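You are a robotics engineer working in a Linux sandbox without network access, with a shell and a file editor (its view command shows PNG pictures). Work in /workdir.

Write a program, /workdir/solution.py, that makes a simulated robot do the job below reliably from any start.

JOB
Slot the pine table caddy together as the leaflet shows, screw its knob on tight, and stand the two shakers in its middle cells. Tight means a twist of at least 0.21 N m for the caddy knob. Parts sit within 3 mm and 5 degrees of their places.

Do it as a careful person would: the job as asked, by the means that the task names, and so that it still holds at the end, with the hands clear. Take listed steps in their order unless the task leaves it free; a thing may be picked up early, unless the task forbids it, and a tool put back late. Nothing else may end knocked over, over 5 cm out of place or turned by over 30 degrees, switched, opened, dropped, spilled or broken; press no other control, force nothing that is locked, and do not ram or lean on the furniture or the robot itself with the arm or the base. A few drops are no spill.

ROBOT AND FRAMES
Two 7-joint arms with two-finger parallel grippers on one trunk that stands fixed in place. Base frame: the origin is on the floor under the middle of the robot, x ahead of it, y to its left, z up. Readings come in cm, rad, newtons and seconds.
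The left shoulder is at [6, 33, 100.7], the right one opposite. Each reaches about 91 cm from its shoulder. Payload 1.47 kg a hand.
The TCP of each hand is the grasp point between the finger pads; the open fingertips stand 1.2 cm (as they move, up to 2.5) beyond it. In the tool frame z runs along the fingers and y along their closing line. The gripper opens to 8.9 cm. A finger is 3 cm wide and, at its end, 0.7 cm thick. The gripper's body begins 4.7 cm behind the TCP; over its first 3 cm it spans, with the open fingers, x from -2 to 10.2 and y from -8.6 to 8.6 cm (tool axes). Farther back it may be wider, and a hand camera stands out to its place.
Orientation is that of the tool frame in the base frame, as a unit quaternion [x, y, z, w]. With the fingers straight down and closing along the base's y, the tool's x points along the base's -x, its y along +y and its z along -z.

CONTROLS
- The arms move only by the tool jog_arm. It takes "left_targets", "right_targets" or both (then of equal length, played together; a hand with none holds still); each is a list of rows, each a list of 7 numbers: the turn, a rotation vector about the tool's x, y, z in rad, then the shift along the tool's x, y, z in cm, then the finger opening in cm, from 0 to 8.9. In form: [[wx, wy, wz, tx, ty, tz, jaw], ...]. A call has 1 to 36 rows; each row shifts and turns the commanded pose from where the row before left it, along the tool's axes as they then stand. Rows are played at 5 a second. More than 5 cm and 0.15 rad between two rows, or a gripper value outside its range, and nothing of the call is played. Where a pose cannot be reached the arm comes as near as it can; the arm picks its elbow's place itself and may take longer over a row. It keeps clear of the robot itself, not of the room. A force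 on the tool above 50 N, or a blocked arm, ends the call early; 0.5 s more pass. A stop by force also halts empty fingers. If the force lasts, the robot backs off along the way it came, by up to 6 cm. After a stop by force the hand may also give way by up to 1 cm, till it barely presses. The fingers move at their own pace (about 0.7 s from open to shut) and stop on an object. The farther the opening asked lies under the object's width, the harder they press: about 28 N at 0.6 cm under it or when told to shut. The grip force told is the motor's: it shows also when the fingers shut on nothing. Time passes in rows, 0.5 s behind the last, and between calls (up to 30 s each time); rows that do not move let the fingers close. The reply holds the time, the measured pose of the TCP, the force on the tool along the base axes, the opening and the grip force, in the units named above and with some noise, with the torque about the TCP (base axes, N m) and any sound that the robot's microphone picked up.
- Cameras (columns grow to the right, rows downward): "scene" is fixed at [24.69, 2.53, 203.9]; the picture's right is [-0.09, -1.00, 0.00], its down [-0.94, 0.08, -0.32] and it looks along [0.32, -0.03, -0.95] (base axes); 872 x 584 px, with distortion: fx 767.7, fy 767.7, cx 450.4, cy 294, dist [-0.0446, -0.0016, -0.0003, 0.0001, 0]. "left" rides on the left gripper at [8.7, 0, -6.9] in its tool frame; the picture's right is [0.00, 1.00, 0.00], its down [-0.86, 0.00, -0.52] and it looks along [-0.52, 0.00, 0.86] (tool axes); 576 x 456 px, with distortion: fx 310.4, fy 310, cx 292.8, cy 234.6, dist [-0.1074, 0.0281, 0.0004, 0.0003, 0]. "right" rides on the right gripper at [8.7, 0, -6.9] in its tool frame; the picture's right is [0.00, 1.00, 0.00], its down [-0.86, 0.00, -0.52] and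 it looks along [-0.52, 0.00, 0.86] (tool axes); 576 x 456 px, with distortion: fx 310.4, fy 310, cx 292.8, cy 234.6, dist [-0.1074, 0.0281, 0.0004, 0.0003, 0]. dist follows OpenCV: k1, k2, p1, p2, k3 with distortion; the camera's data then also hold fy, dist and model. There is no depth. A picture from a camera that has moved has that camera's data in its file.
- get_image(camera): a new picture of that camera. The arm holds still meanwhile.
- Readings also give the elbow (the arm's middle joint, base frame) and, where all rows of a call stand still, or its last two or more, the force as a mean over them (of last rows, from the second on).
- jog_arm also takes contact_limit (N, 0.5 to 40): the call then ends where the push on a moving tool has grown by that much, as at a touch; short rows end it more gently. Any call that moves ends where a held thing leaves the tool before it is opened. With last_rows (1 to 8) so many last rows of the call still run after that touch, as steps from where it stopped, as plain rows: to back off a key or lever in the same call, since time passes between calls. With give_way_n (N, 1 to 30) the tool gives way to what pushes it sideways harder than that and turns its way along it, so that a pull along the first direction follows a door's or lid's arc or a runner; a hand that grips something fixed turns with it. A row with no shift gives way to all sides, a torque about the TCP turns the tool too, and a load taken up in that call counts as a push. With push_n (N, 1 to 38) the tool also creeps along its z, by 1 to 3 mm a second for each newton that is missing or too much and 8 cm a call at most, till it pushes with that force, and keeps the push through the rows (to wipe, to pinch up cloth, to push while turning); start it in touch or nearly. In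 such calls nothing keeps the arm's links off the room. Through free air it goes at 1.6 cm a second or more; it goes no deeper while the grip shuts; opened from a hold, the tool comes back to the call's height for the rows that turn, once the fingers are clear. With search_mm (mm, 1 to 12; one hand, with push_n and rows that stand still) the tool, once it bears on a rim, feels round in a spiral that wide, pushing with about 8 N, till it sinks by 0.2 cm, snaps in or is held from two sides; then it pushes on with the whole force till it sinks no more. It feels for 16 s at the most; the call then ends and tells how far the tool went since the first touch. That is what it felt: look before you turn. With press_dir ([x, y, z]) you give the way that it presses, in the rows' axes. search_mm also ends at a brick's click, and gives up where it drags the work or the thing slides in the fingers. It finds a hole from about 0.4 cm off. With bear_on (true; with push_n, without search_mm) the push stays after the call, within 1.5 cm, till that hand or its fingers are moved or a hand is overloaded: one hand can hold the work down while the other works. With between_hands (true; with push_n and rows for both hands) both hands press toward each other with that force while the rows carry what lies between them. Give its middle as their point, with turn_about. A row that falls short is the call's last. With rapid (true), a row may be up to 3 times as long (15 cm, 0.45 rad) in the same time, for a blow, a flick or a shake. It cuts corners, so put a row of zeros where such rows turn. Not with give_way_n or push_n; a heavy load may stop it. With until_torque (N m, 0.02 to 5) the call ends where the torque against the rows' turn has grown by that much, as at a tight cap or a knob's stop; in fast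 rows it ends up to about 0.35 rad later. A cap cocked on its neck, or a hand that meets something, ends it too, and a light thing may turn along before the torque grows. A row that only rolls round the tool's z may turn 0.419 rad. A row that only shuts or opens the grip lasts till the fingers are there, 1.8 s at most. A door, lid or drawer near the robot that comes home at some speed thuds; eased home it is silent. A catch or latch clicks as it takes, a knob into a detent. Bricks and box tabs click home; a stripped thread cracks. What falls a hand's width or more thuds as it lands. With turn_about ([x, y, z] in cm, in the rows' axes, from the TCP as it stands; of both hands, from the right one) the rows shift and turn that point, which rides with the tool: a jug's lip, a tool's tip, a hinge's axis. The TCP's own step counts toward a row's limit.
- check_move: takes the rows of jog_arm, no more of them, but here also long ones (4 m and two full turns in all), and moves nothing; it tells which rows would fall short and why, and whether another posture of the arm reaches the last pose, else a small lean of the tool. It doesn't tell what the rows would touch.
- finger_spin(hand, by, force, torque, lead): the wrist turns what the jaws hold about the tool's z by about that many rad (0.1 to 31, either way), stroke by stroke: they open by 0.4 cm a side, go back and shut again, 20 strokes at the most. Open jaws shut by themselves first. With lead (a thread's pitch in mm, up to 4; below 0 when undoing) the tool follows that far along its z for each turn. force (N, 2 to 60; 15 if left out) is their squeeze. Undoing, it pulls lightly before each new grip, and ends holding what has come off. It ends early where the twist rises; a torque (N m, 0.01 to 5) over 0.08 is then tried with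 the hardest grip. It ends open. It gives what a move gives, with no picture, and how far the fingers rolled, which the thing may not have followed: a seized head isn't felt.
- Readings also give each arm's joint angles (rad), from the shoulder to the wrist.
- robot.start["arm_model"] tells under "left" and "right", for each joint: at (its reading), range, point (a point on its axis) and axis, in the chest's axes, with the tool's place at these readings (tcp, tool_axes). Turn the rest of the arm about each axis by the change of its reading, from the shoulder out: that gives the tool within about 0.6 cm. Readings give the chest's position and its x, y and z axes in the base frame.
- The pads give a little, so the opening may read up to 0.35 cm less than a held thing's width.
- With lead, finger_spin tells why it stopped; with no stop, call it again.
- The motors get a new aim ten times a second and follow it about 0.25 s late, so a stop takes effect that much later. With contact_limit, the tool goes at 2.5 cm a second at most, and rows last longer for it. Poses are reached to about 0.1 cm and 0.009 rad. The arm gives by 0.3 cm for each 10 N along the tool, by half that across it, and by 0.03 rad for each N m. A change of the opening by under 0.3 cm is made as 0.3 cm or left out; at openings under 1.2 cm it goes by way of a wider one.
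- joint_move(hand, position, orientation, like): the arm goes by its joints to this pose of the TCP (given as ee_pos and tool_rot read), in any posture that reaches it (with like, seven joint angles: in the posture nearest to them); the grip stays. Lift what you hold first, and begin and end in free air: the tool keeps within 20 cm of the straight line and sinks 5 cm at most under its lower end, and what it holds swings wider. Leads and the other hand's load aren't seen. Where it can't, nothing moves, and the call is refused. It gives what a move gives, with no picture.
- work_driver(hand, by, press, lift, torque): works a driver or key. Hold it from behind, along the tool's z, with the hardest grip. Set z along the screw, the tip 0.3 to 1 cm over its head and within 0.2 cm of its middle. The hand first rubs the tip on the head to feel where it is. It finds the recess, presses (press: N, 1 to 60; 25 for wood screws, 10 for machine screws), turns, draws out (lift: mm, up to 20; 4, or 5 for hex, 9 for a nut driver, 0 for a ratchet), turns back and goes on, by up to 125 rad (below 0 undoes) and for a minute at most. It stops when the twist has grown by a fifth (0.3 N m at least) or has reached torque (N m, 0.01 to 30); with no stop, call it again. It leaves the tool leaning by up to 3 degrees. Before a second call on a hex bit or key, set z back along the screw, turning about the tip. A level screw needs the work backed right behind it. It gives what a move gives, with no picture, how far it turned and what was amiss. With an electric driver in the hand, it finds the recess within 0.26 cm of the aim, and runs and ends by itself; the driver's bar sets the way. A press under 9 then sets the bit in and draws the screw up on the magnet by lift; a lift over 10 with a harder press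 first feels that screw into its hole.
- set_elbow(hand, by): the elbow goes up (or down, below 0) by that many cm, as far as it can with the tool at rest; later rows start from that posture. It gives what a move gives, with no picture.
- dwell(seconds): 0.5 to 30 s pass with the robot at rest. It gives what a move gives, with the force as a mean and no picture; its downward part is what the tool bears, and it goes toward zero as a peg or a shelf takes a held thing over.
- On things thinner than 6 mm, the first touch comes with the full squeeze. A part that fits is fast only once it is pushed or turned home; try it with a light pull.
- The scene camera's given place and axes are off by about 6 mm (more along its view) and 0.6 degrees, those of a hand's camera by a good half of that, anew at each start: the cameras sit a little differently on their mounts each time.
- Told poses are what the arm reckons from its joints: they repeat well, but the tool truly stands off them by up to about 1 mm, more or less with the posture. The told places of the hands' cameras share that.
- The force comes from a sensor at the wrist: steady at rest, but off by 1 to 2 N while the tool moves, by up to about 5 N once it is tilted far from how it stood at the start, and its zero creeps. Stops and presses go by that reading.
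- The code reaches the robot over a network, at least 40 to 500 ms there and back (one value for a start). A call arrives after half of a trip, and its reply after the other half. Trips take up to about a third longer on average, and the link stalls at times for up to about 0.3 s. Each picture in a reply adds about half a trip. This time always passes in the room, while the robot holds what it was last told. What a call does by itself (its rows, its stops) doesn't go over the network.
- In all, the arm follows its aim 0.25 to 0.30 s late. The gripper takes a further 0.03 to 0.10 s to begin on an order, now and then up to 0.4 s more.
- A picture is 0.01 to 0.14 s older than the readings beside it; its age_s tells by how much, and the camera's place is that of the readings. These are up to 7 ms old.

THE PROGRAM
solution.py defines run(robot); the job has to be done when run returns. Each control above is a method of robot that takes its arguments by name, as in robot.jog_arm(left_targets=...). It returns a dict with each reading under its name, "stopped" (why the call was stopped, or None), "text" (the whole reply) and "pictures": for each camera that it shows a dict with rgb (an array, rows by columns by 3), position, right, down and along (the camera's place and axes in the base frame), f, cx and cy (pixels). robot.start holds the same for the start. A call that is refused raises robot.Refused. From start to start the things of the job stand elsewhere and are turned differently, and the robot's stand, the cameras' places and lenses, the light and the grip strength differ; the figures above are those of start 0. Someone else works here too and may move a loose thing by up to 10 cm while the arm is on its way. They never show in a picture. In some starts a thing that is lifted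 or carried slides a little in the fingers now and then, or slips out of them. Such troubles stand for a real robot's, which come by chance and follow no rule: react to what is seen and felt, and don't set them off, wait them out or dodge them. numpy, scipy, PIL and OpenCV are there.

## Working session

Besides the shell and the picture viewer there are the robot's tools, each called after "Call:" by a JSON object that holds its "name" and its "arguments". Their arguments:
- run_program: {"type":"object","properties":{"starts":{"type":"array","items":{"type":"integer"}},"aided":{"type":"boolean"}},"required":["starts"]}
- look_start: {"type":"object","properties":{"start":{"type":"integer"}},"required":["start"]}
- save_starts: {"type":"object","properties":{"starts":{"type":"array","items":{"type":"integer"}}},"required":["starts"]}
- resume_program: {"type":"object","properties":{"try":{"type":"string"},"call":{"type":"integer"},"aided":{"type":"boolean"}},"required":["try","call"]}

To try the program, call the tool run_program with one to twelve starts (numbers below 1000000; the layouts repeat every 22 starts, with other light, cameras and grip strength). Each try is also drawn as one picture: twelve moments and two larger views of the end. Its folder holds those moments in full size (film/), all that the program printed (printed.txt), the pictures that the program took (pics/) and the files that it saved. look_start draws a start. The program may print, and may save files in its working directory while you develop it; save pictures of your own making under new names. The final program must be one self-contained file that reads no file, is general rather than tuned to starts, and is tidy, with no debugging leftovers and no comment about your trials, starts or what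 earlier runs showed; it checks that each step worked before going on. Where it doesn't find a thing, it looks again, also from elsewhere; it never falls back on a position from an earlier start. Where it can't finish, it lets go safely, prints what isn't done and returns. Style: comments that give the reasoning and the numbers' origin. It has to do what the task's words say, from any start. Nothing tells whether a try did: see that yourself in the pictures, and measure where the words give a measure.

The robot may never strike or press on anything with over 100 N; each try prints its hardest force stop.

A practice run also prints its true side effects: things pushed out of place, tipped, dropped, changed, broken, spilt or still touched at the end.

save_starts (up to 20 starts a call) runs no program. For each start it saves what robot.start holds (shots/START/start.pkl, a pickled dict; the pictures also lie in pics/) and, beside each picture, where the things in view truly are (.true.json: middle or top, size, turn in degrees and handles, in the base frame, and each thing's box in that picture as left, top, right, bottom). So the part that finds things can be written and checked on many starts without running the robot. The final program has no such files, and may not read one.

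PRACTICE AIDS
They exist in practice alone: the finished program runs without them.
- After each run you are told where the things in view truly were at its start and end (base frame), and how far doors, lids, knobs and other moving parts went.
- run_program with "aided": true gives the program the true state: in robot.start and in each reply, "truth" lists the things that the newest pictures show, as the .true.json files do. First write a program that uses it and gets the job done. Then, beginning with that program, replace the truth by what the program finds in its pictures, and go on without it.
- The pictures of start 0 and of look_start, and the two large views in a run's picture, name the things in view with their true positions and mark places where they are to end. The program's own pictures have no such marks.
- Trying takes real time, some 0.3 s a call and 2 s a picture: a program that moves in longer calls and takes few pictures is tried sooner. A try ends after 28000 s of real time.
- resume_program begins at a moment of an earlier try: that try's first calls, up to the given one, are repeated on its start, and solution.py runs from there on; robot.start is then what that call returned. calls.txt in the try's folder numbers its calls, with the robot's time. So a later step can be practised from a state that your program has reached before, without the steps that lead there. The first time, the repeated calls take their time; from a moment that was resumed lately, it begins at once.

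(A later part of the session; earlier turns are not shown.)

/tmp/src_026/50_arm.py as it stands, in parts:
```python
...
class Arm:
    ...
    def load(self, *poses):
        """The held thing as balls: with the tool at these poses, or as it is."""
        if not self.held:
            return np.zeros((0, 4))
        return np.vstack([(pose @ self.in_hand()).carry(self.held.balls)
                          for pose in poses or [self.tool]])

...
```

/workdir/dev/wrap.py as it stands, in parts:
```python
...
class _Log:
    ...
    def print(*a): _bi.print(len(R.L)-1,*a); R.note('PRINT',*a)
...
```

Call:
{"name": "run_program", "arguments": {"starts": [126,127,128,129,130,131,132,133,134,135,136,137]}}

```text
start 126: the program ran to its end; ended at 709 s after 366 calls; force stops 0; side effects: none; picture: runs/027_start126/film.png
truly, at the start (base frame, cm): caddy floor middle [73.4, 8.0, 79.7], turned 86.0 degrees; side rail middle [70.5, 32.9, 78.0], turned -1.0 degrees; side rail middle [70.4, 26.9, 78.0], turned -1.0 degrees; cross board middle [75.3, -10.6, 78.2], turned -1.0 degrees; cross board middle [75.3, -15.8, 78.2], turned -1.0 degrees; cross board middle [75.2, -21.0, 78.2], turned -1.0 degrees; cross board middle [75.1, -26.2, 78.2], turned -1.0 degrees; middle rail middle [70.6, 38.9, 78.8], turned -1.0 degrees; salt shaker middle [61.5, -11.2, 79.5], turned -173.0 degrees; pepper shaker middle [53.5, -24.7, 79.5], turned -129.0 degrees; caddy knob middle [56.2, 11.0, 76.1], turned -134.0 degrees
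truly, at the end (base frame, cm): caddy floor middle [62.8, 8.6, 79.7], turned 89.0 degrees; side rail middle [56.0, 8.7, 77.9], turned -91.0 degrees; side rail middle [69.6, 8.4, 77.9], turned -91.0 degrees; cross board middle [63.1, 18.8, 79.1], turned -1.0 degrees; cross board middle [62.9, 12.0, 79.1], turned -1.0 degrees; cross board middle [62.7, 5.2, 79.1], turned -1.0 degrees; cross board middle [62.6, -1.6, 79.1], turned -1.0 degrees; middle rail middle [62.8, 8.5, 79.7], turned -92.0 degrees; salt shaker middle [66.3, 8.4, 80.9], turned -115.0 degrees; pepper shaker middle [59.3, 8.6, 80.9], turned -170.0 degrees; caddy knob middle [62.8, 8.6, 86.9], turned 58.0 degrees; long board rack middle [70.5, 32.9, 75.7], turned -91.0 degrees
The caddy is done.

start 127: the program ran to its end; ended at 741 s after 365 calls; force stops 0; side effects: none; picture: runs/027_start127/film.png
truly, at the start (base frame, cm): caddy floor middle [74.8, 14.3, 79.7], turned -7.0 degrees; side rail middle [71.1, 35.2, 78.0], turned -2.0 degrees; side rail middle [70.9, 29.2, 78.0], turned -2.0 degrees; cross board middle [75.0, -8.4, 78.2], turned -2.0 degrees; cross board middle [74.8, -13.6, 78.2], turned -2.0 degrees; cross board middle [74.6, -18.8, 78.2], turned -2.0 degrees; cross board middle [74.4, -24.0, 78.2], turned -2.0 degrees; middle rail middle [71.3, 41.2, 78.8], turned -2.0 degrees; salt shaker middle [60.8, 0.3, 79.5], turned 65.0 degrees; pepper shaker middle [77.0, -33.1, 78.3], turned 103.0 degrees; caddy knob middle [58.3, 19.7, 76.1], turned 57.0 degrees
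truly, at the end (base frame, cm): caddy floor middle [62.8, 8.0, 79.7], turned -92.0 degrees; side rail middle [56.0, 8.2, 77.9], turned -92.0 degrees; side rail middle [69.6, 7.8, 77.9], turned -92.0 degrees; cross board middle [63.1, 18.2, 79.1], turned -2.0 degrees; cross board middle [62.9, 11.4, 79.1], turned -2.0 degrees; cross board middle [62.7, 4.6, 79.1], turned -2.0 degrees; cross board middle [62.5, -2.1, 79.1], turned -2.0 degrees; middle rail middle [62.8, 8.1, 79.7], turned -92.0 degrees; salt shaker middle [66.2, 7.9, 80.9], turned 113.0 degrees; pepper shaker middle [59.3, 8.2, 80.9], turned 122.0 degrees; caddy knob middle [62.8, 8.0, 86.9], turned -114.0 degrees; long board rack middle [71.1, 35.2, 75.7], turned -92.0 degrees
The caddy is done.

start 128: the program ran to its end; ended at 702 s after 346 calls; force stops 0; side effects: none; picture: runs/027_start128/film.png
truly, at the start (base frame, cm): caddy floor middle [65.3, 3.2, 79.7], turned -1.0 degrees; side rail middle [71.1, 34.1, 78.0], turned -2.0 degrees; side rail middle [70.9, 28.1, 78.0], turned -2.0 degrees; cross board middle [75.0, -9.5, 78.2], turned -2.0 degrees; cross board middle [74.8, -14.7, 78.2], turned -2.0 degrees; cross board middle [74.6, -19.9, 78.2], turned -2.0 degrees; cross board middle [74.4, -25.1, 78.2], turned -2.0 degrees; middle rail middle [71.3, 40.1, 78.8], turned -2.0 degrees; salt shaker middle [59.4, -11.5, 79.5], turned -92.0 degrees; pepper shaker middle [54.1, -20.5, 79.5], turned -145.0 degrees; caddy knob middle [61.9, -26.9, 76.1], turned 9.0 degrees
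truly, at the end (base frame, cm): caddy floor middle [62.7, 8.1, 79.7], turned 87.0 degrees; side rail middle [55.9, 8.4, 77.9], turned -93.0 degrees; side rail middle [69.5, 7.8, 77.9], turned -93.0 degrees; cross board middle [63.2, 18.3, 79.1], turned -3.0 degrees; cross board middle [62.9, 11.5, 79.1], turned -3.0 degrees; cross board middle [62.6, 4.7, 79.1], turned -3.0 degrees; cross board middle [62.3, -2.1, 79.1], turned -3.0 degrees; middle rail middle [62.7, 8.1, 79.7], turned -93.0 degrees; salt shaker middle [66.2, 8.0, 80.9], turned -35.0 degrees; pepper shaker middle [59.2, 8.3, 80.9], turned 172.0 degrees; caddy knob middle [62.7, 8.1, 86.9], turned -80.0 degrees; long board rack middle [71.1, 34.0, 75.7], turned -92.0 degrees
The caddy is done.

start 129: the program ran to its end; ended at 670 s after 350 calls; force stops 0; side effects: none; picture: runs/027_start129/film.png
truly, at the start (base frame, cm): caddy floor middle [74.0, 9.0, 79.7], turned -90.0 degrees; side rail middle [69.0, 35.0, 78.0], turned 0.0 degrees; side rail middle [69.0, 29.0, 78.0], turned 0.0 degrees; cross board middle [74.5, -8.4, 78.2], turned 0.0 degrees; cross board middle [74.5, -13.6, 78.2], turned 0.0 degrees; cross board middle [74.5, -18.8, 78.2], turned 0.0 degrees; cross board middle [74.5, -24.0, 78.2], turned 0.0 degrees; middle rail middle [69.0, 41.0, 78.8], turned 0.0 degrees; salt shaker middle [59.9, -6.2, 79.5], turned 47.0 degrees; pepper shaker middle [53.4, -22.6, 79.5], turned -137.0 degrees; caddy knob middle [57.8, 23.2, 76.1], turned -96.0 degrees
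truly, at the end (base frame, cm): caddy floor middle [61.8, 11.0, 79.7], turned -90.0 degrees; side rail middle [55.0, 10.9, 77.9], turned -90.0 degrees; side rail middle [68.6, 11.1, 77.9], turned -90.0 degrees; cross board middle [61.8, 21.2, 79.1], turned 0.0 degrees; cross board middle [61.8, 14.4, 79.1], turned 0.0 degrees; cross board middle [61.8, 7.6, 79.1], turned 0.0 degrees; cross board middle [61.7, 0.8, 79.1], turned 0.0 degrees; middle rail middle [61.8, 11.0, 79.7], turned -90.0 degrees; salt shaker middle [65.3, 11.0, 80.9], turned 107.0 degrees; pepper shaker middle [58.3, 11.0, 80.9], turned -178.0 degrees; caddy knob middle [61.8, 11.0, 86.9], turned 54.0 degrees; long board rack middle [69.0, 35.0, 75.7], turned -90.0 degrees
The caddy is done.

start 130: the program ran to its end; ended at 666 s after 339 calls; force stops 0; side effects: none; picture: runs/027_start130/film.png
truly, at the start (base frame, cm): caddy floor middle [65.5, 9.0, 79.7], turned -12.0 degrees; side rail middle [69.2, 34.8, 78.0], turned 0.0 degrees; side rail middle [69.2, 28.8, 78.0], turned 0.0 degrees; cross board middle [74.5, -8.6, 78.2], turned 0.0 degrees; cross board middle [74.4, -13.8, 78.2], turned 0.0 degrees; cross board middle [74.4, -19.0, 78.2], turned 0.0 degrees; cross board middle [74.4, -24.2, 78.2], turned 0.0 degrees; middle rail middle [69.2, 40.8, 78.8], turned 0.0 degrees; salt shaker middle [61.4, -11.3, 79.5], turned -94.0 degrees; pepper shaker middle [53.3, -25.7, 79.5], turned -125.0 degrees; caddy knob middle [56.7, 25.0, 76.1], turned 0.0 degrees; green cutting board middle [69.0, 8.8, 74.1], turned -90.0 degrees
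truly, at the end (base frame, cm): caddy floor middle [61.9, 8.3, 79.7], turned -90.0 degrees; side rail middle [55.1, 8.3, 77.9], turned -90.0 degrees; side rail middle [68.7, 8.3, 77.9], turned -90.0 degrees; cross board middle [61.9, 18.5, 79.1], turned 0.0 degrees; cross board middle [61.9, 11.7, 79.1], turned 0.0 degrees; cross board middle [61.9, 4.9, 79.1], turned 0.0 degrees; cross board middle [61.8, -1.9, 79.1], turned 0.0 degrees; middle rail middle [61.9, 8.3, 79.7], turned -90.0 degrees; salt shaker middle [65.3, 8.3, 80.9], turned -34.0 degrees; pepper shaker middle [58.3, 8.4, 80.9], turned -166.0 degrees; caddy knob middle [61.9, 8.3, 86.9], turned -90.0 degrees; long board rack middle [69.2, 34.8, 75.7], turned -90.0 degrees
The caddy is done.

start 131: the program ran to its end; ended at 741 s after 352 calls; force stops 0; side effects: none; picture: runs/027_start131/film.png
truly, at the start (base frame, cm): caddy floor middle [74.4, 9.9, 79.7], turned 6.0 degrees; side rail middle [68.3, 35.5, 78.0], turned 0.0 degrees; side rail middle [68.3, 29.5, 78.0], turned 0.0 degrees; cross board middle [73.6, -7.9, 78.2], turned 0.0 degrees; cross board middle [73.6, -13.1, 78.2], turned 0.0 degrees; cross board middle [73.6, -18.3, 78.2], turned 0.0 degrees; cross board middle [73.6, -23.5, 78.2], turned 0.0 degrees; middle rail middle [68.3, 41.5, 78.8], turned 0.0 degrees; salt shaker middle [59.3, -3.9, 79.5], turned 171.0 degrees; pepper shaker middle [57.1, -25.8, 79.5], turned 12.0 degrees; caddy knob middle [53.0, -20.0, 76.1], turned 174.0 degrees
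truly, at the end (base frame, cm): caddy floor middle [60.9, 7.9, 79.7], turned 90.0 degrees; side rail middle [54.1, 8.0, 77.9], turned -91.0 degrees; side rail middle [67.7, 7.9, 77.9], turned -91.0 degrees; cross board middle [61.0, 18.1, 79.1], turned 0.0 degrees; cross board middle [61.0, 11.3, 79.1], turned 0.0 degrees; cross board middle [60.9, 4.5, 79.1], turned 0.0 degrees; cross board middle [60.8, -2.3, 79.1], turned -1.0 degrees; middle rail middle [60.9, 7.9, 79.7], turned -91.0 degrees; salt shaker middle [64.5, 8.0, 80.9], turned -130.0 degrees; pepper shaker middle [57.5, 7.9, 80.9], turned 31.0 degrees; caddy knob middle [60.9, 7.9, 86.9], turned -105.0 degrees; long board rack middle [68.3, 35.5, 75.7], turned -90.0 degrees
The caddy is done.

start 132: the program ran to its end; ended at 778 s after 379 calls; force stops 0; side effects: none; picture: runs/027_start132/film.png
truly, at the start (base frame, cm): caddy floor middle [73.5, 6.7, 79.7], turned -21.0 degrees; side rail middle [70.1, 30.4, 78.0], turned -1.0 degrees; side rail middle [70.0, 24.4, 78.0], turned -1.0 degrees; cross board middle [75.0, -13.1, 78.2], turned -1.0 degrees; cross board middle [74.9, -18.3, 78.2], turned -1.0 degrees; cross board middle [74.8, -23.5, 78.2], turned -1.0 degrees; cross board middle [74.7, -28.7, 78.2], turned -1.0 degrees; middle rail middle [70.2, 36.4, 78.8], turned -1.0 degrees; salt shaker middle [58.6, -11.6, 79.5], turned 143.0 degrees; pepper shaker middle [70.2, -37.5, 78.3], turned 163.0 degrees; caddy knob middle [52.9, 15.2, 75.5], turned 176.0 degrees; long board rack middle [70.1, 30.4, 75.7], turned -91.0 degrees; green cutting board middle [69.7, 4.4, 74.1], turned -91.0 degrees
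truly, at the end (base frame, cm): caddy floor middle [62.3, 8.4, 79.7], turned -91.0 degrees; side rail middle [55.5, 8.6, 77.9], turned -91.0 degrees; side rail middle [69.1, 8.4, 77.9], turned -91.0 degrees; cross board middle [62.4, 18.7, 79.1], turned -1.0 degrees; cross board middle [62.3, 11.9, 79.1], turned -1.0 degrees; cross board middle [62.2, 5.1, 79.1], turned -1.0 degrees; cross board middle [62.2, -1.7, 79.1], turned -1.0 degrees; middle rail middle [62.3, 8.5, 79.7], turned -91.0 degrees; salt shaker middle [65.8, 8.5, 80.9], turned -158.0 degrees; pepper shaker middle [58.8, 8.6, 80.9], turned 153.0 degrees; caddy knob middle [62.3, 8.4, 86.9], turned -99.0 degrees; long board rack middle [70.1, 30.4, 75.7], turned -91.0 degrees
find the parts: the pictures of the caddy floor don't agree with each other
The caddy is done.

start 133: the program ran to its end; ended at 904 s after 402 calls; force stops 0; side effects: none; picture: runs/027_start133/film.png
truly, at the start (base frame, cm): caddy floor middle [71.9, 3.8, 79.7], turned 85.0 degrees; side rail middle [69.5, 27.6, 78.0], turned 0.0 degrees; side rail middle [69.6, 21.6, 78.0], turned 0.0 degrees; cross board middle [75.4, -15.7, 78.2], turned 0.0 degrees; cross board middle [75.4, -20.9, 78.2], turned 0.0 degrees; cross board middle [75.5, -26.1, 78.2], turned 0.0 degrees; cross board middle [75.5, -31.3, 78.2], turned 0.0 degrees; middle rail middle [69.5, 33.6, 78.8], turned 0.0 degrees; salt shaker middle [63.3, -14.8, 79.5], turned 9.0 degrees; pepper shaker middle [68.2, -43.0, 75.4], turned -152.0 degrees; caddy knob middle [50.6, -10.6, 74.9], turned -158.0 degrees
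truly, at the end (base frame, cm): caddy floor middle [63.7, 6.1, 79.7], turned 90.0 degrees; side rail middle [56.9, 6.1, 77.9], turned 90.0 degrees; side rail middle [70.5, 6.2, 77.9], turned -90.0 degrees; cross board middle [63.7, 16.4, 79.1], turned 0.0 degrees; cross board middle [63.7, 9.6, 79.1], turned 0.0 degrees; cross board middle [63.7, 2.8, 79.1], turned 0.0 degrees; cross board middle [63.8, -4.0, 79.1], turned 1.0 degrees; middle rail middle [63.7, 6.2, 79.7], turned -90.0 degrees; salt shaker middle [67.2, 6.3, 80.9], turned 69.0 degrees; pepper shaker middle [60.2, 6.0, 80.9], turned 19.0 degrees; caddy knob middle [63.7, 6.1, 86.9], turned -82.0 degrees; long board rack middle [69.5, 27.5, 75.7], turned -89.0 degrees; short board rack middle [75.5, -23.6, 75.7], turned -90.0 degrees
slot in side rail 2: the side rail slipped out of the fingers
slot in cross board 1: the left hand didn't arrive: it fell short
The caddy is done.

start 134: the program ran to its end; ended at 762 s after 377 calls; force stops 0; side effects: none; picture: runs/027_start134/film.png
truly, at the start (base frame, cm): caddy floor middle [64.4, 13.8, 79.7], turned 172.0 degrees; side rail middle [69.8, 33.7, 78.0], turned -1.0 degrees; side rail middle [69.7, 27.7, 78.0], turned -1.0 degrees; cross board middle [74.8, -9.8, 78.2], turned -1.0 degrees; cross board middle [74.8, -15.0, 78.2], turned -1.0 degrees; cross board middle [74.7, -20.2, 78.2], turned -1.0 degrees; cross board middle [74.6, -25.4, 78.2], turned -1.0 degrees; middle rail middle [69.9, 39.7, 78.8], turned -1.0 degrees; salt shaker middle [61.0, -0.8, 79.5], turned -84.0 degrees; pepper shaker middle [61.0, -14.0, 79.5], turned -178.0 degrees; caddy knob middle [52.6, -4.3, 75.5], turned 147.0 degrees
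truly, at the end (base frame, cm): caddy floor middle [63.5, 9.2, 79.7], turned 89.0 degrees; side rail middle [56.7, 9.3, 77.9], turned -91.0 degrees; side rail middle [70.3, 9.0, 77.9], turned -91.0 degrees; cross board middle [63.7, 19.4, 79.1], turned -1.0 degrees; cross board middle [63.5, 12.6, 79.1], turned -1.0 degrees; cross board middle [63.4, 5.8, 79.1], turned -1.0 degrees; cross board middle [63.2, -1.0, 79.1], turned -1.0 degrees; middle rail middle [63.4, 9.1, 79.7], turned -91.0 degrees; salt shaker middle [66.9, 9.2, 80.9], turned -46.0 degrees; pepper shaker middle [59.9, 9.3, 80.9], turned 131.0 degrees; caddy knob middle [63.5, 9.2, 86.9], turned -139.0 degrees; long board rack middle [69.8, 33.7, 75.7], turned -91.0 degrees
lay the caddy floor ready: the knob slipped out of the fingers
The caddy is done.

start 135: the program ran to its end; ended at 776 s after 355 calls; force stops 0; side effects: none; picture: runs/027_start135/film.png
truly, at the start (base frame, cm): caddy floor middle [74.1, -0.4, 79.7], turned -90.0 degrees; side rail middle [69.1, 25.6, 78.0], turned 0.0 degrees; side rail middle [69.1, 19.6, 78.0], turned 0.0 degrees; cross board middle [74.6, -17.8, 78.2], turned 0.0 degrees; cross board middle [74.6, -23.0, 78.2], turned 0.0 degrees; cross board middle [74.6, -28.2, 78.2], turned 0.0 degrees; cross board middle [74.6, -33.4, 78.2], turned 0.0 degrees; middle rail middle [69.1, 31.6, 78.8], turned 0.0 degrees; salt shaker middle [60.1, -12.6, 79.5], turned 130.0 degrees; pepper shaker middle [56.0, -35.5, 79.5], turned 107.0 degrees; caddy knob middle [57.7, -27.0, 76.1], turned -4.0 degrees; green cutting board middle [69.1, -0.4, 74.1], turned -90.0 degrees; long board rack middle [69.1, 25.6, 75.7], turned -90.0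 degrees
truly, at the end (base frame, cm): caddy floor middle [61.6, 4.3, 79.7], turned -90.0 degrees; side rail middle [54.8, 4.3, 77.9], turned -90.0 degrees; side rail middle [68.4, 4.3, 77.9], turned -90.0 degrees; cross board middle [61.7, 14.5, 79.1], turned 0.0 degrees; cross board middle [61.6, 7.7, 79.1], turned 0.0 degrees; cross board middle [61.6, 0.9, 79.1], turned 0.0 degrees; cross board middle [61.6, -5.9, 79.1], turned 0.0 degrees; middle rail middle [61.6, 4.3, 79.7], turned -90.0 degrees; salt shaker middle [65.1, 4.4, 80.9], turned 170.0 degrees; pepper shaker middle [58.0, 4.3, 80.9], turned 78.0 degrees; caddy knob middle [61.6, 4.3, 86.9], turned -107.0 degrees; long board rack middle [69.1, 25.6, 75.7], turned -90.0 degrees; short board rack middle [74.6, -25.6, 75.7], turned -90.0 degrees
The caddy is done.

start 136: the program ran to its end; ended at 714 s after 374 calls; force stops 0; side effects: none; picture: runs/027_start136/film.png
truly, at the start (base frame, cm): caddy floor middle [72.8, 7.3, 79.7], turned -90.0 degrees; side rail middle [67.7, 33.2, 78.0], turned 0.0 degrees; side rail middle [67.7, 27.2, 78.0], turned 0.0 degrees; cross board middle [73.3, -10.1, 78.2], turned 0.0 degrees; cross board middle [73.3, -15.3, 78.2], turned 0.0 degrees; cross board middle [73.3, -20.5, 78.2], turned 0.0 degrees; cross board middle [73.3, -25.7, 78.2], turned 0.0 degrees; middle rail middle [67.7, 39.2, 78.8], turned 0.0 degrees; salt shaker middle [58.7, -3.4, 79.5], turned 159.0 degrees; pepper shaker middle [58.9, -26.8, 79.5], turned -164.0 degrees; caddy knob middle [55.9, 11.9, 76.1], turned 155.0 degrees; short board rack middle [73.3, -17.9, 75.7], turned -90.0 degrees
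truly, at the end (base frame, cm): caddy floor middle [60.5, 8.3, 79.7], turned -91.0 degrees; side rail middle [53.7, 8.4, 77.9], turned -91.0 degrees; side rail middle [67.3, 8.3, 77.9], turned -91.0 degrees; cross board middle [60.6, 18.6, 79.1], turned -1.0 degrees; cross board middle [60.5, 11.8, 79.1], turned 0.0 degrees; cross board middle [60.5, 5.0, 79.1], turned -1.0 degrees; cross board middle [60.4, -1.8, 79.1], turned 0.0 degrees; middle rail middle [60.5, 8.4, 79.7], turned -91.0 degrees; salt shaker middle [64.0, 8.3, 80.9], turned -141.0 degrees; pepper shaker middle [57.0, 8.4, 80.9], turned 174.0 degrees; caddy knob middle [60.5, 8.3, 86.9], turned 36.0 degrees; long board rack middle [67.7, 33.2, 75.7], turned -90.0 degrees
The caddy is done.

start 137: the program ran to its end; ended at 1103 s after 468 calls; force stops 0; side effects: none; picture: runs/027_start137/film.png
truly, at the start (base frame, cm): caddy floor middle [75.2, 17.7, 79.7], turned -8.0 degrees; side rail middle [68.9, 38.8, 78.0], turned -1.0 degrees; side rail middle [68.8, 32.8, 78.0], turned -1.0 degrees; cross board middle [73.5, -4.7, 78.2], turned -1.0 degrees; cross board middle [73.4, -9.9, 78.2], turned -1.0 degrees; cross board middle [73.3, -15.1, 78.2], turned -1.0 degrees; cross board middle [73.2, -20.3, 78.2], turned -1.0 degrees; middle rail middle [69.0, 44.8, 78.8], turned -1.0 degrees; salt shaker middle [70.4, 3.3, 79.5], turned -150.0 degrees; pepper shaker middle [55.1, -0.9, 79.5], turned 167.0 degrees; caddy knob middle [51.9, -30.1, 74.9], turned -42.0 degrees
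truly, at the end (base frame, cm): caddy floor middle [60.9, 10.9, 79.7], turned -91.0 degrees; side rail middle [54.1, 11.0, 77.9], turned -91.0 degrees; side rail middle [67.7, 10.9, 77.9], turned -91.0 degrees; cross board middle [61.0, 21.1, 79.1], turned -1.0 degrees; cross board middle [60.9, 14.3, 79.1], turned -1.0 degrees; cross board middle [60.8, 7.5, 79.1], turned -1.0 degrees; cross board middle [60.7, 0.8, 79.1], turned -1.0 degrees; middle rail middle [60.9, 11.0, 79.7], turned -91.0 degrees; salt shaker middle [57.3, 10.9, 80.9], turned -91.0 degrees; pepper shaker middle [64.4, 10.8, 80.9], turned 135.0 degrees; caddy knob middle [60.9, 10.9, 86.9], turned -112.0 degrees; long board rack middle [68.9, 38.8, 75.7], turned -91.0 degrees
stand shaker 1 in its cell: the shaker stops 0.4 cm above its place
stand shaker 1 in its cell: the shaker stops 0.4 cm above its place
stand shaker 1 in its cell: the shaker met something above the table
The caddy is done.
```

```bash
cd /workdir; awk '$2>640' runs/027_start137/calls.txt | awk '{printf "%s:%s:%s ", $1,$2,substr($4,1,3)}'; echo; ls runs/027_start137/pics | grep png | tail -62 | tr '\n' ' '; python - <<'EOF'
import json,glob
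for f in sorted(glob.glob('/workdir/runs/027_start137/pics/*.json'))[-62:]:
    d=json.load(open(f)); print(f[-14:-5], [round(x,1) for x in d['position']], [round(x,2) for x in d['along']])
EOF
```

```text
271:641.5:jog 272:644.7:jog 273:646.0:jog 274:649.2:jog 275:650.6:jog 276:653.9:jog 277:655.2:jog 278:658.5:jog 279:659.8:jog 280:663.0:jog 281:664.6:jog 282:667.8:jog 283:669.4:jog 284:672.8:jog 285:674.1:jog 286:677.3:jog 287:678.8:jog 288:682.0:jog 289:683.4:jog 290:686.6:jog 291:688.5:jog 292:690.8:jog 293:692.1:jog 294:694.3:jog 295:696.2:jog 296:697.6:jog 297:698.9:jog 298:700.4:jog 299:703.0:jog 300:704.3:jog 301:706.9:jog 302:708.7:jog 303:709.1:get 304:709.8:get 305:719.4:jog 306:721.5:jog 307:724.6:joi 308:726.0:jog 309:730.2:jog 310:731.6:jog 311:733.8:jog 312:734.2:get 313:736.5:jog 314:740.3:jog 315:741.9:jog 316:743.9:jog 317:748.5:jog 318:749.9:jog 319:754.5:jog 320:755.0:get 321:755.7:get 322:760.2:jog 323:760.6:get 324:761.2:get 325:764.9:jog 326:770.1:jog 327:771.5:jog 328:773.2:jog 329:775.0:jog 330:777.5:jog 331:778.0:get 332:778.6:get 333:782.9:jog 334:783.4:get 335:784.2:get 336:791.8:jog 337:793.2:jog 338:795.0:jog 339:796.5:jog 340:799.1:jog 341:799.5:get 342:800.2:get 343:802.5:jog 344:803.0:get 345:803.7:get 346:807.2:jog 347:808.6:jog 348:813.9:jog 349:815.3:jog 350:817.1:jog 351:818.7:jog 352:821.3:jog 353:821.7:get 354:822.4:get 355:827.5:jog 356:832.4:jog 357:846.2:jog 358:846.6:get 359:851.1:jog 360:852.4:jog 361:855.9:jog 362:856.4:get 363:857.0:get 364:861.3:jog 365:861.7:get 366:862.6:get 367:870.1:jog 368:871.5:jog 369:873.1:jog 370:874.7:jog 371:877.3:jog 372:877.7:get 373:878.4:get 374:881.0:jog 375:881.5:get 376:882.1:get 377:886.1:jog 378:887.5:jog 379:892.7:jog 380:894.1:jog 381:895.9:jog 382:897.6:jog 383:900.2:jog 384:900.6:get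 385:901.4:get 386:905.5:jog 387:906.0:get 388:906.7:get 389:909.0:jog 390:914.2:jog 391:915.6:jog 392:917.4:jog 393:919.0:jog 394:921.5:jog 395:921.9:get 396:922.5:get 397:927.0:jog 398:931.8:jog 399:943.1:jog 400:943.5:get 401:945.8:jog 402:948.1:jog 403:948.6:get 404:951.2:jog 405:953.2:jog 406:954.7:jog 407:955.1:get 408:955.8:get 409:959.4:jog 410:969.3:jog 411:969.8:get 412:978.0:jog 413:979.8:jog 414:980.3:get 415:982.0:jog 416:984.4:jog 417:987.4:jog 418:989.1:jog 419:989.5:get 420:993.3:jog 421:997.8:jog 422:998.3:get 423:1000.3:jog 424:1003.9:jog 425:1006.0:jog 426:1007.9:jog 427:1013.2:jog 428:1014.6:jog 429:1018.7:jog 430:1019.2:get 431:1019.8:get 432:1024.3:jog 433:1024.8:get 434:1025.6:get 435:1032.0:jog 436:1033.4:jog 437:1035.7:jog 438:1038.9:jog 439:1040.5:jog 440:1040.9:get 441:1041.5:get 442:1046.5:jog 443:1046.9:get 444:1049.2:jog 445:1053.1:jog 446:1055.4:jog 447:1057.3:jog 448:1062.8:jog 449:1064.2:jog 450:1064.6:get 451:1065.3:get 452:1070.3:jog 453:1070.9:get 454:1071.5:get 455:1074.2:jog 456:1075.6:jog 457:1080.8:jog 458:1082.1:jog 459:1084.3:jog 460:1087.1:jog 461:1088.6:jog 462:1089.0:get 463:1089.7:get 464:1093.6:jog 465:1094.0:get 466:1094.8:get 467:1099.2:jog 468:1103.2:jog 
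268_left.png 270_right.png 271_left.png 276_right.png 277_left.png 283_right.png 288_left.png 347_left.png 348_right.png 357_left.png 365_left.png 366_right.png 368_left.png 369_right.png 377_left.png 378_right.png 380_left.png 381_right.png 387_left.png 388_right.png 390_left.png 391_right.png 400_left.png 401_right.png 405_right.png 410_left.png 411_right.png 413_left.png 414_right.png 420_left.png 421_right.png 423_left.png 424_right.png 433_left.png 434_right.png 436_left.png 437_right.png 444_left.png 445_right.png 450_right.png 453_left.png 457_left.png 458_right.png 461_right.png 464_left.png 469_left.png 473_left.png 481_left.png 482_right.png 484_left.png 485_right.png 491_left.png 492_right.png 495_left.png 502_left.png 503_right.png 505_left.png 506_right.png 514_left.png 515_right.png 517_left.png 518_right.png /268_left [62.2, 22.3, 108.1] [-0.01, -0.15, -0.99]
270_right [63.1, 8.2, 102.2] [-0.16, 0.44, -0.88]
/271_left [62.2, 22.3, 108.1] [-0.01, -0.15, -0.99]
276_right [63.0, 8.0, 107.5] [-0.17, 0.44, -0.88]
/277_left [62.2, 22.3, 108.1] [-0.01, -0.15, -0.99]
283_right [52.0, 0.8, 98.7] [0.24, -0.0, -0.97]
/288_left [58.3, 19.1, 102.0] [0.16, -0.49, -0.86]
/347_left [58.1, 19.2, 101.1] [0.16, -0.5, -0.85]
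348_right [52.1, 0.8, 98.2] [0.24, -0.0, -0.97]
/357_left [62.5, -16.0, 97.8] [-0.2, 0.34, -0.92]
/365_left [73.6, 10.8, 103.4] [-0.39, 0.01, -0.92]
366_right [66.0, -3.4, 104.8] [-0.03, 0.28, -0.96]
/368_left [72.2, 10.9, 101.6] [-0.4, 0.0, -0.92]
369_right [66.0, -3.4, 104.8] [-0.03, 0.28, -0.96]
/377_left [71.7, 10.9, 102.1] [-0.4, -0.0, -0.92]
378_right [66.0, -3.4, 104.8] [-0.03, 0.28, -0.96]
/380_left [72.1, 10.9, 101.5] [-0.4, -0.0, -0.92]
381_right [66.0, -3.4, 104.8] [-0.03, 0.28, -0.96]
/387_left [71.6, 11.0, 102.0] [-0.39, -0.0, -0.92]
388_right [66.0, -3.4, 104.8] [-0.03, 0.28, -0.96]
/390_left [72.2, 10.9, 101.5] [-0.4, 0.0, -0.92]
391_right [66.1, -3.4, 104.8] [-0.03, 0.28, -0.96]
/400_left [71.8, 11.0, 102.1] [-0.4, 0.0, -0.92]
401_right [66.1, -3.4, 104.8] [-0.03, 0.28, -0.96]
405_right [58.7, -22.0, 117.6] [-0.01, -0.0, -1.0]
/410_left [73.5, 10.8, 103.3] [-0.4, 0.01, -0.92]
411_right [59.2, -1.2, 110.2] [0.07, 0.14, -0.99]
/413_left [72.2, 11.0, 101.5] [-0.4, -0.0, -0.92]
414_right [59.2, -1.2, 110.2] [0.07, 0.14, -0.99]
/420_left [71.7, 10.8, 102.0] [-0.4, 0.0, -0.92]
421_right [59.2, -1.2, 110.2] [0.07, 0.14, -0.99]
/423_left [72.2, 10.9, 101.5] [-0.4, 0.0, -0.92]
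424_right [59.2, -1.2, 110.2] [0.07, 0.14, -0.99]
/433_left [71.7, 10.9, 102.0] [-0.4, 0.0, -0.92]
434_right [59.2, -1.2, 110.2] [0.07, 0.14, -0.99]
/436_left [72.1, 10.7, 101.5] [-0.39, 0.01, -0.92]
437_right [59.2, -1.2, 110.2] [0.07, 0.14, -0.99]
/444_left [71.7, 10.8, 101.9] [-0.4, 0.0, -0.92]
445_right [59.2, -1.2, 110.2] [0.07, 0.14, -0.99]
450_right [58.9, -22.1, 117.7] [-0.01, 0.0, -1.0]
/453_left [62.6, -15.9, 94.4] [-0.2, 0.34, -0.92]
/457_left [61.7, -13.9, 93.7] [-0.13, 0.2, -0.97]
458_right [58.9, -22.1, 117.7] [-0.01, 0.0, -1.0]
461_right [58.7, -21.9, 117.7] [-0.0, -0.0, -1.0]
/464_left [65.2, 51.3, 93.6] [-0.33, 0.11, -0.94]
/469_left [65.7, 51.1, 96.7] [-0.37, 0.13, -0.92]
/473_left [58.7, 62.2, 95.5] [-0.0, -0.52, -0.86]
/481_left [74.5, 13.8, 102.3] [-0.5, -0.17, -0.85]
482_right [58.5, -3.0, 113.8] [0.06, 0.14, -0.99]
/484_left [73.1, 13.9, 100.7] [-0.49, -0.18, -0.85]
485_right [58.5, -3.0, 113.8] [0.06, 0.14, -0.99]
/491_left [72.7, 13.9, 100.0] [-0.49, -0.18, -0.85]
492_right [58.5, -3.0, 113.8] [0.06, 0.14, -0.99]
/495_left [77.8, 55.3, 96.9] [-0.38, -0.1, -0.92]
/502_left [62.7, 10.3, 103.4] [-0.39, 0.04, -0.92]
503_right [58.5, -3.0, 113.8] [0.06, 0.14, -0.99]
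/505_left [64.2, 10.2, 101.9] [-0.39, 0.04, -0.92]
506_right [58.5, -3.0, 113.8] [0.06, 0.14, -0.99]
/514_left [64.7, 10.2, 99.4] [-0.39, 0.04, -0.92]
515_right [58.5, -3.0, 113.8] [0.06, 0.14, -0.99]
/517_left [60.8, 15.0, 101.3] [-0.03, 0.04, -1.0]
518_right [58.5, -3.0, 113.8] [0.06, 0.14, -0.99]
```

```bash
cd /workdir; python - <<'EOF'
import cv2,numpy as np
names='357_left 365_left 366_right 368_left 369_right 377_left 378_right 380_left 400_left 413_left 444_left 453_left 457_left 458_right 461_right 484_left'.split()
ims=[]
for n in names:
    im=cv2.imread(f'/workdir/runs/027_start137/pics/{n}.png'); im=cv2.resize(im,(432,342),interpolation=cv2.INTER_AREA); cv2.putText(im,n,(5,18),0,.6,(0,255,255),2); ims.append(im)
cv2.imwrite('/tmp/o.png',np.vstack([np.hstack(ims[i:i+4]) for i in range(0,16,4)]))
EOF
```

```text
(no output)
```

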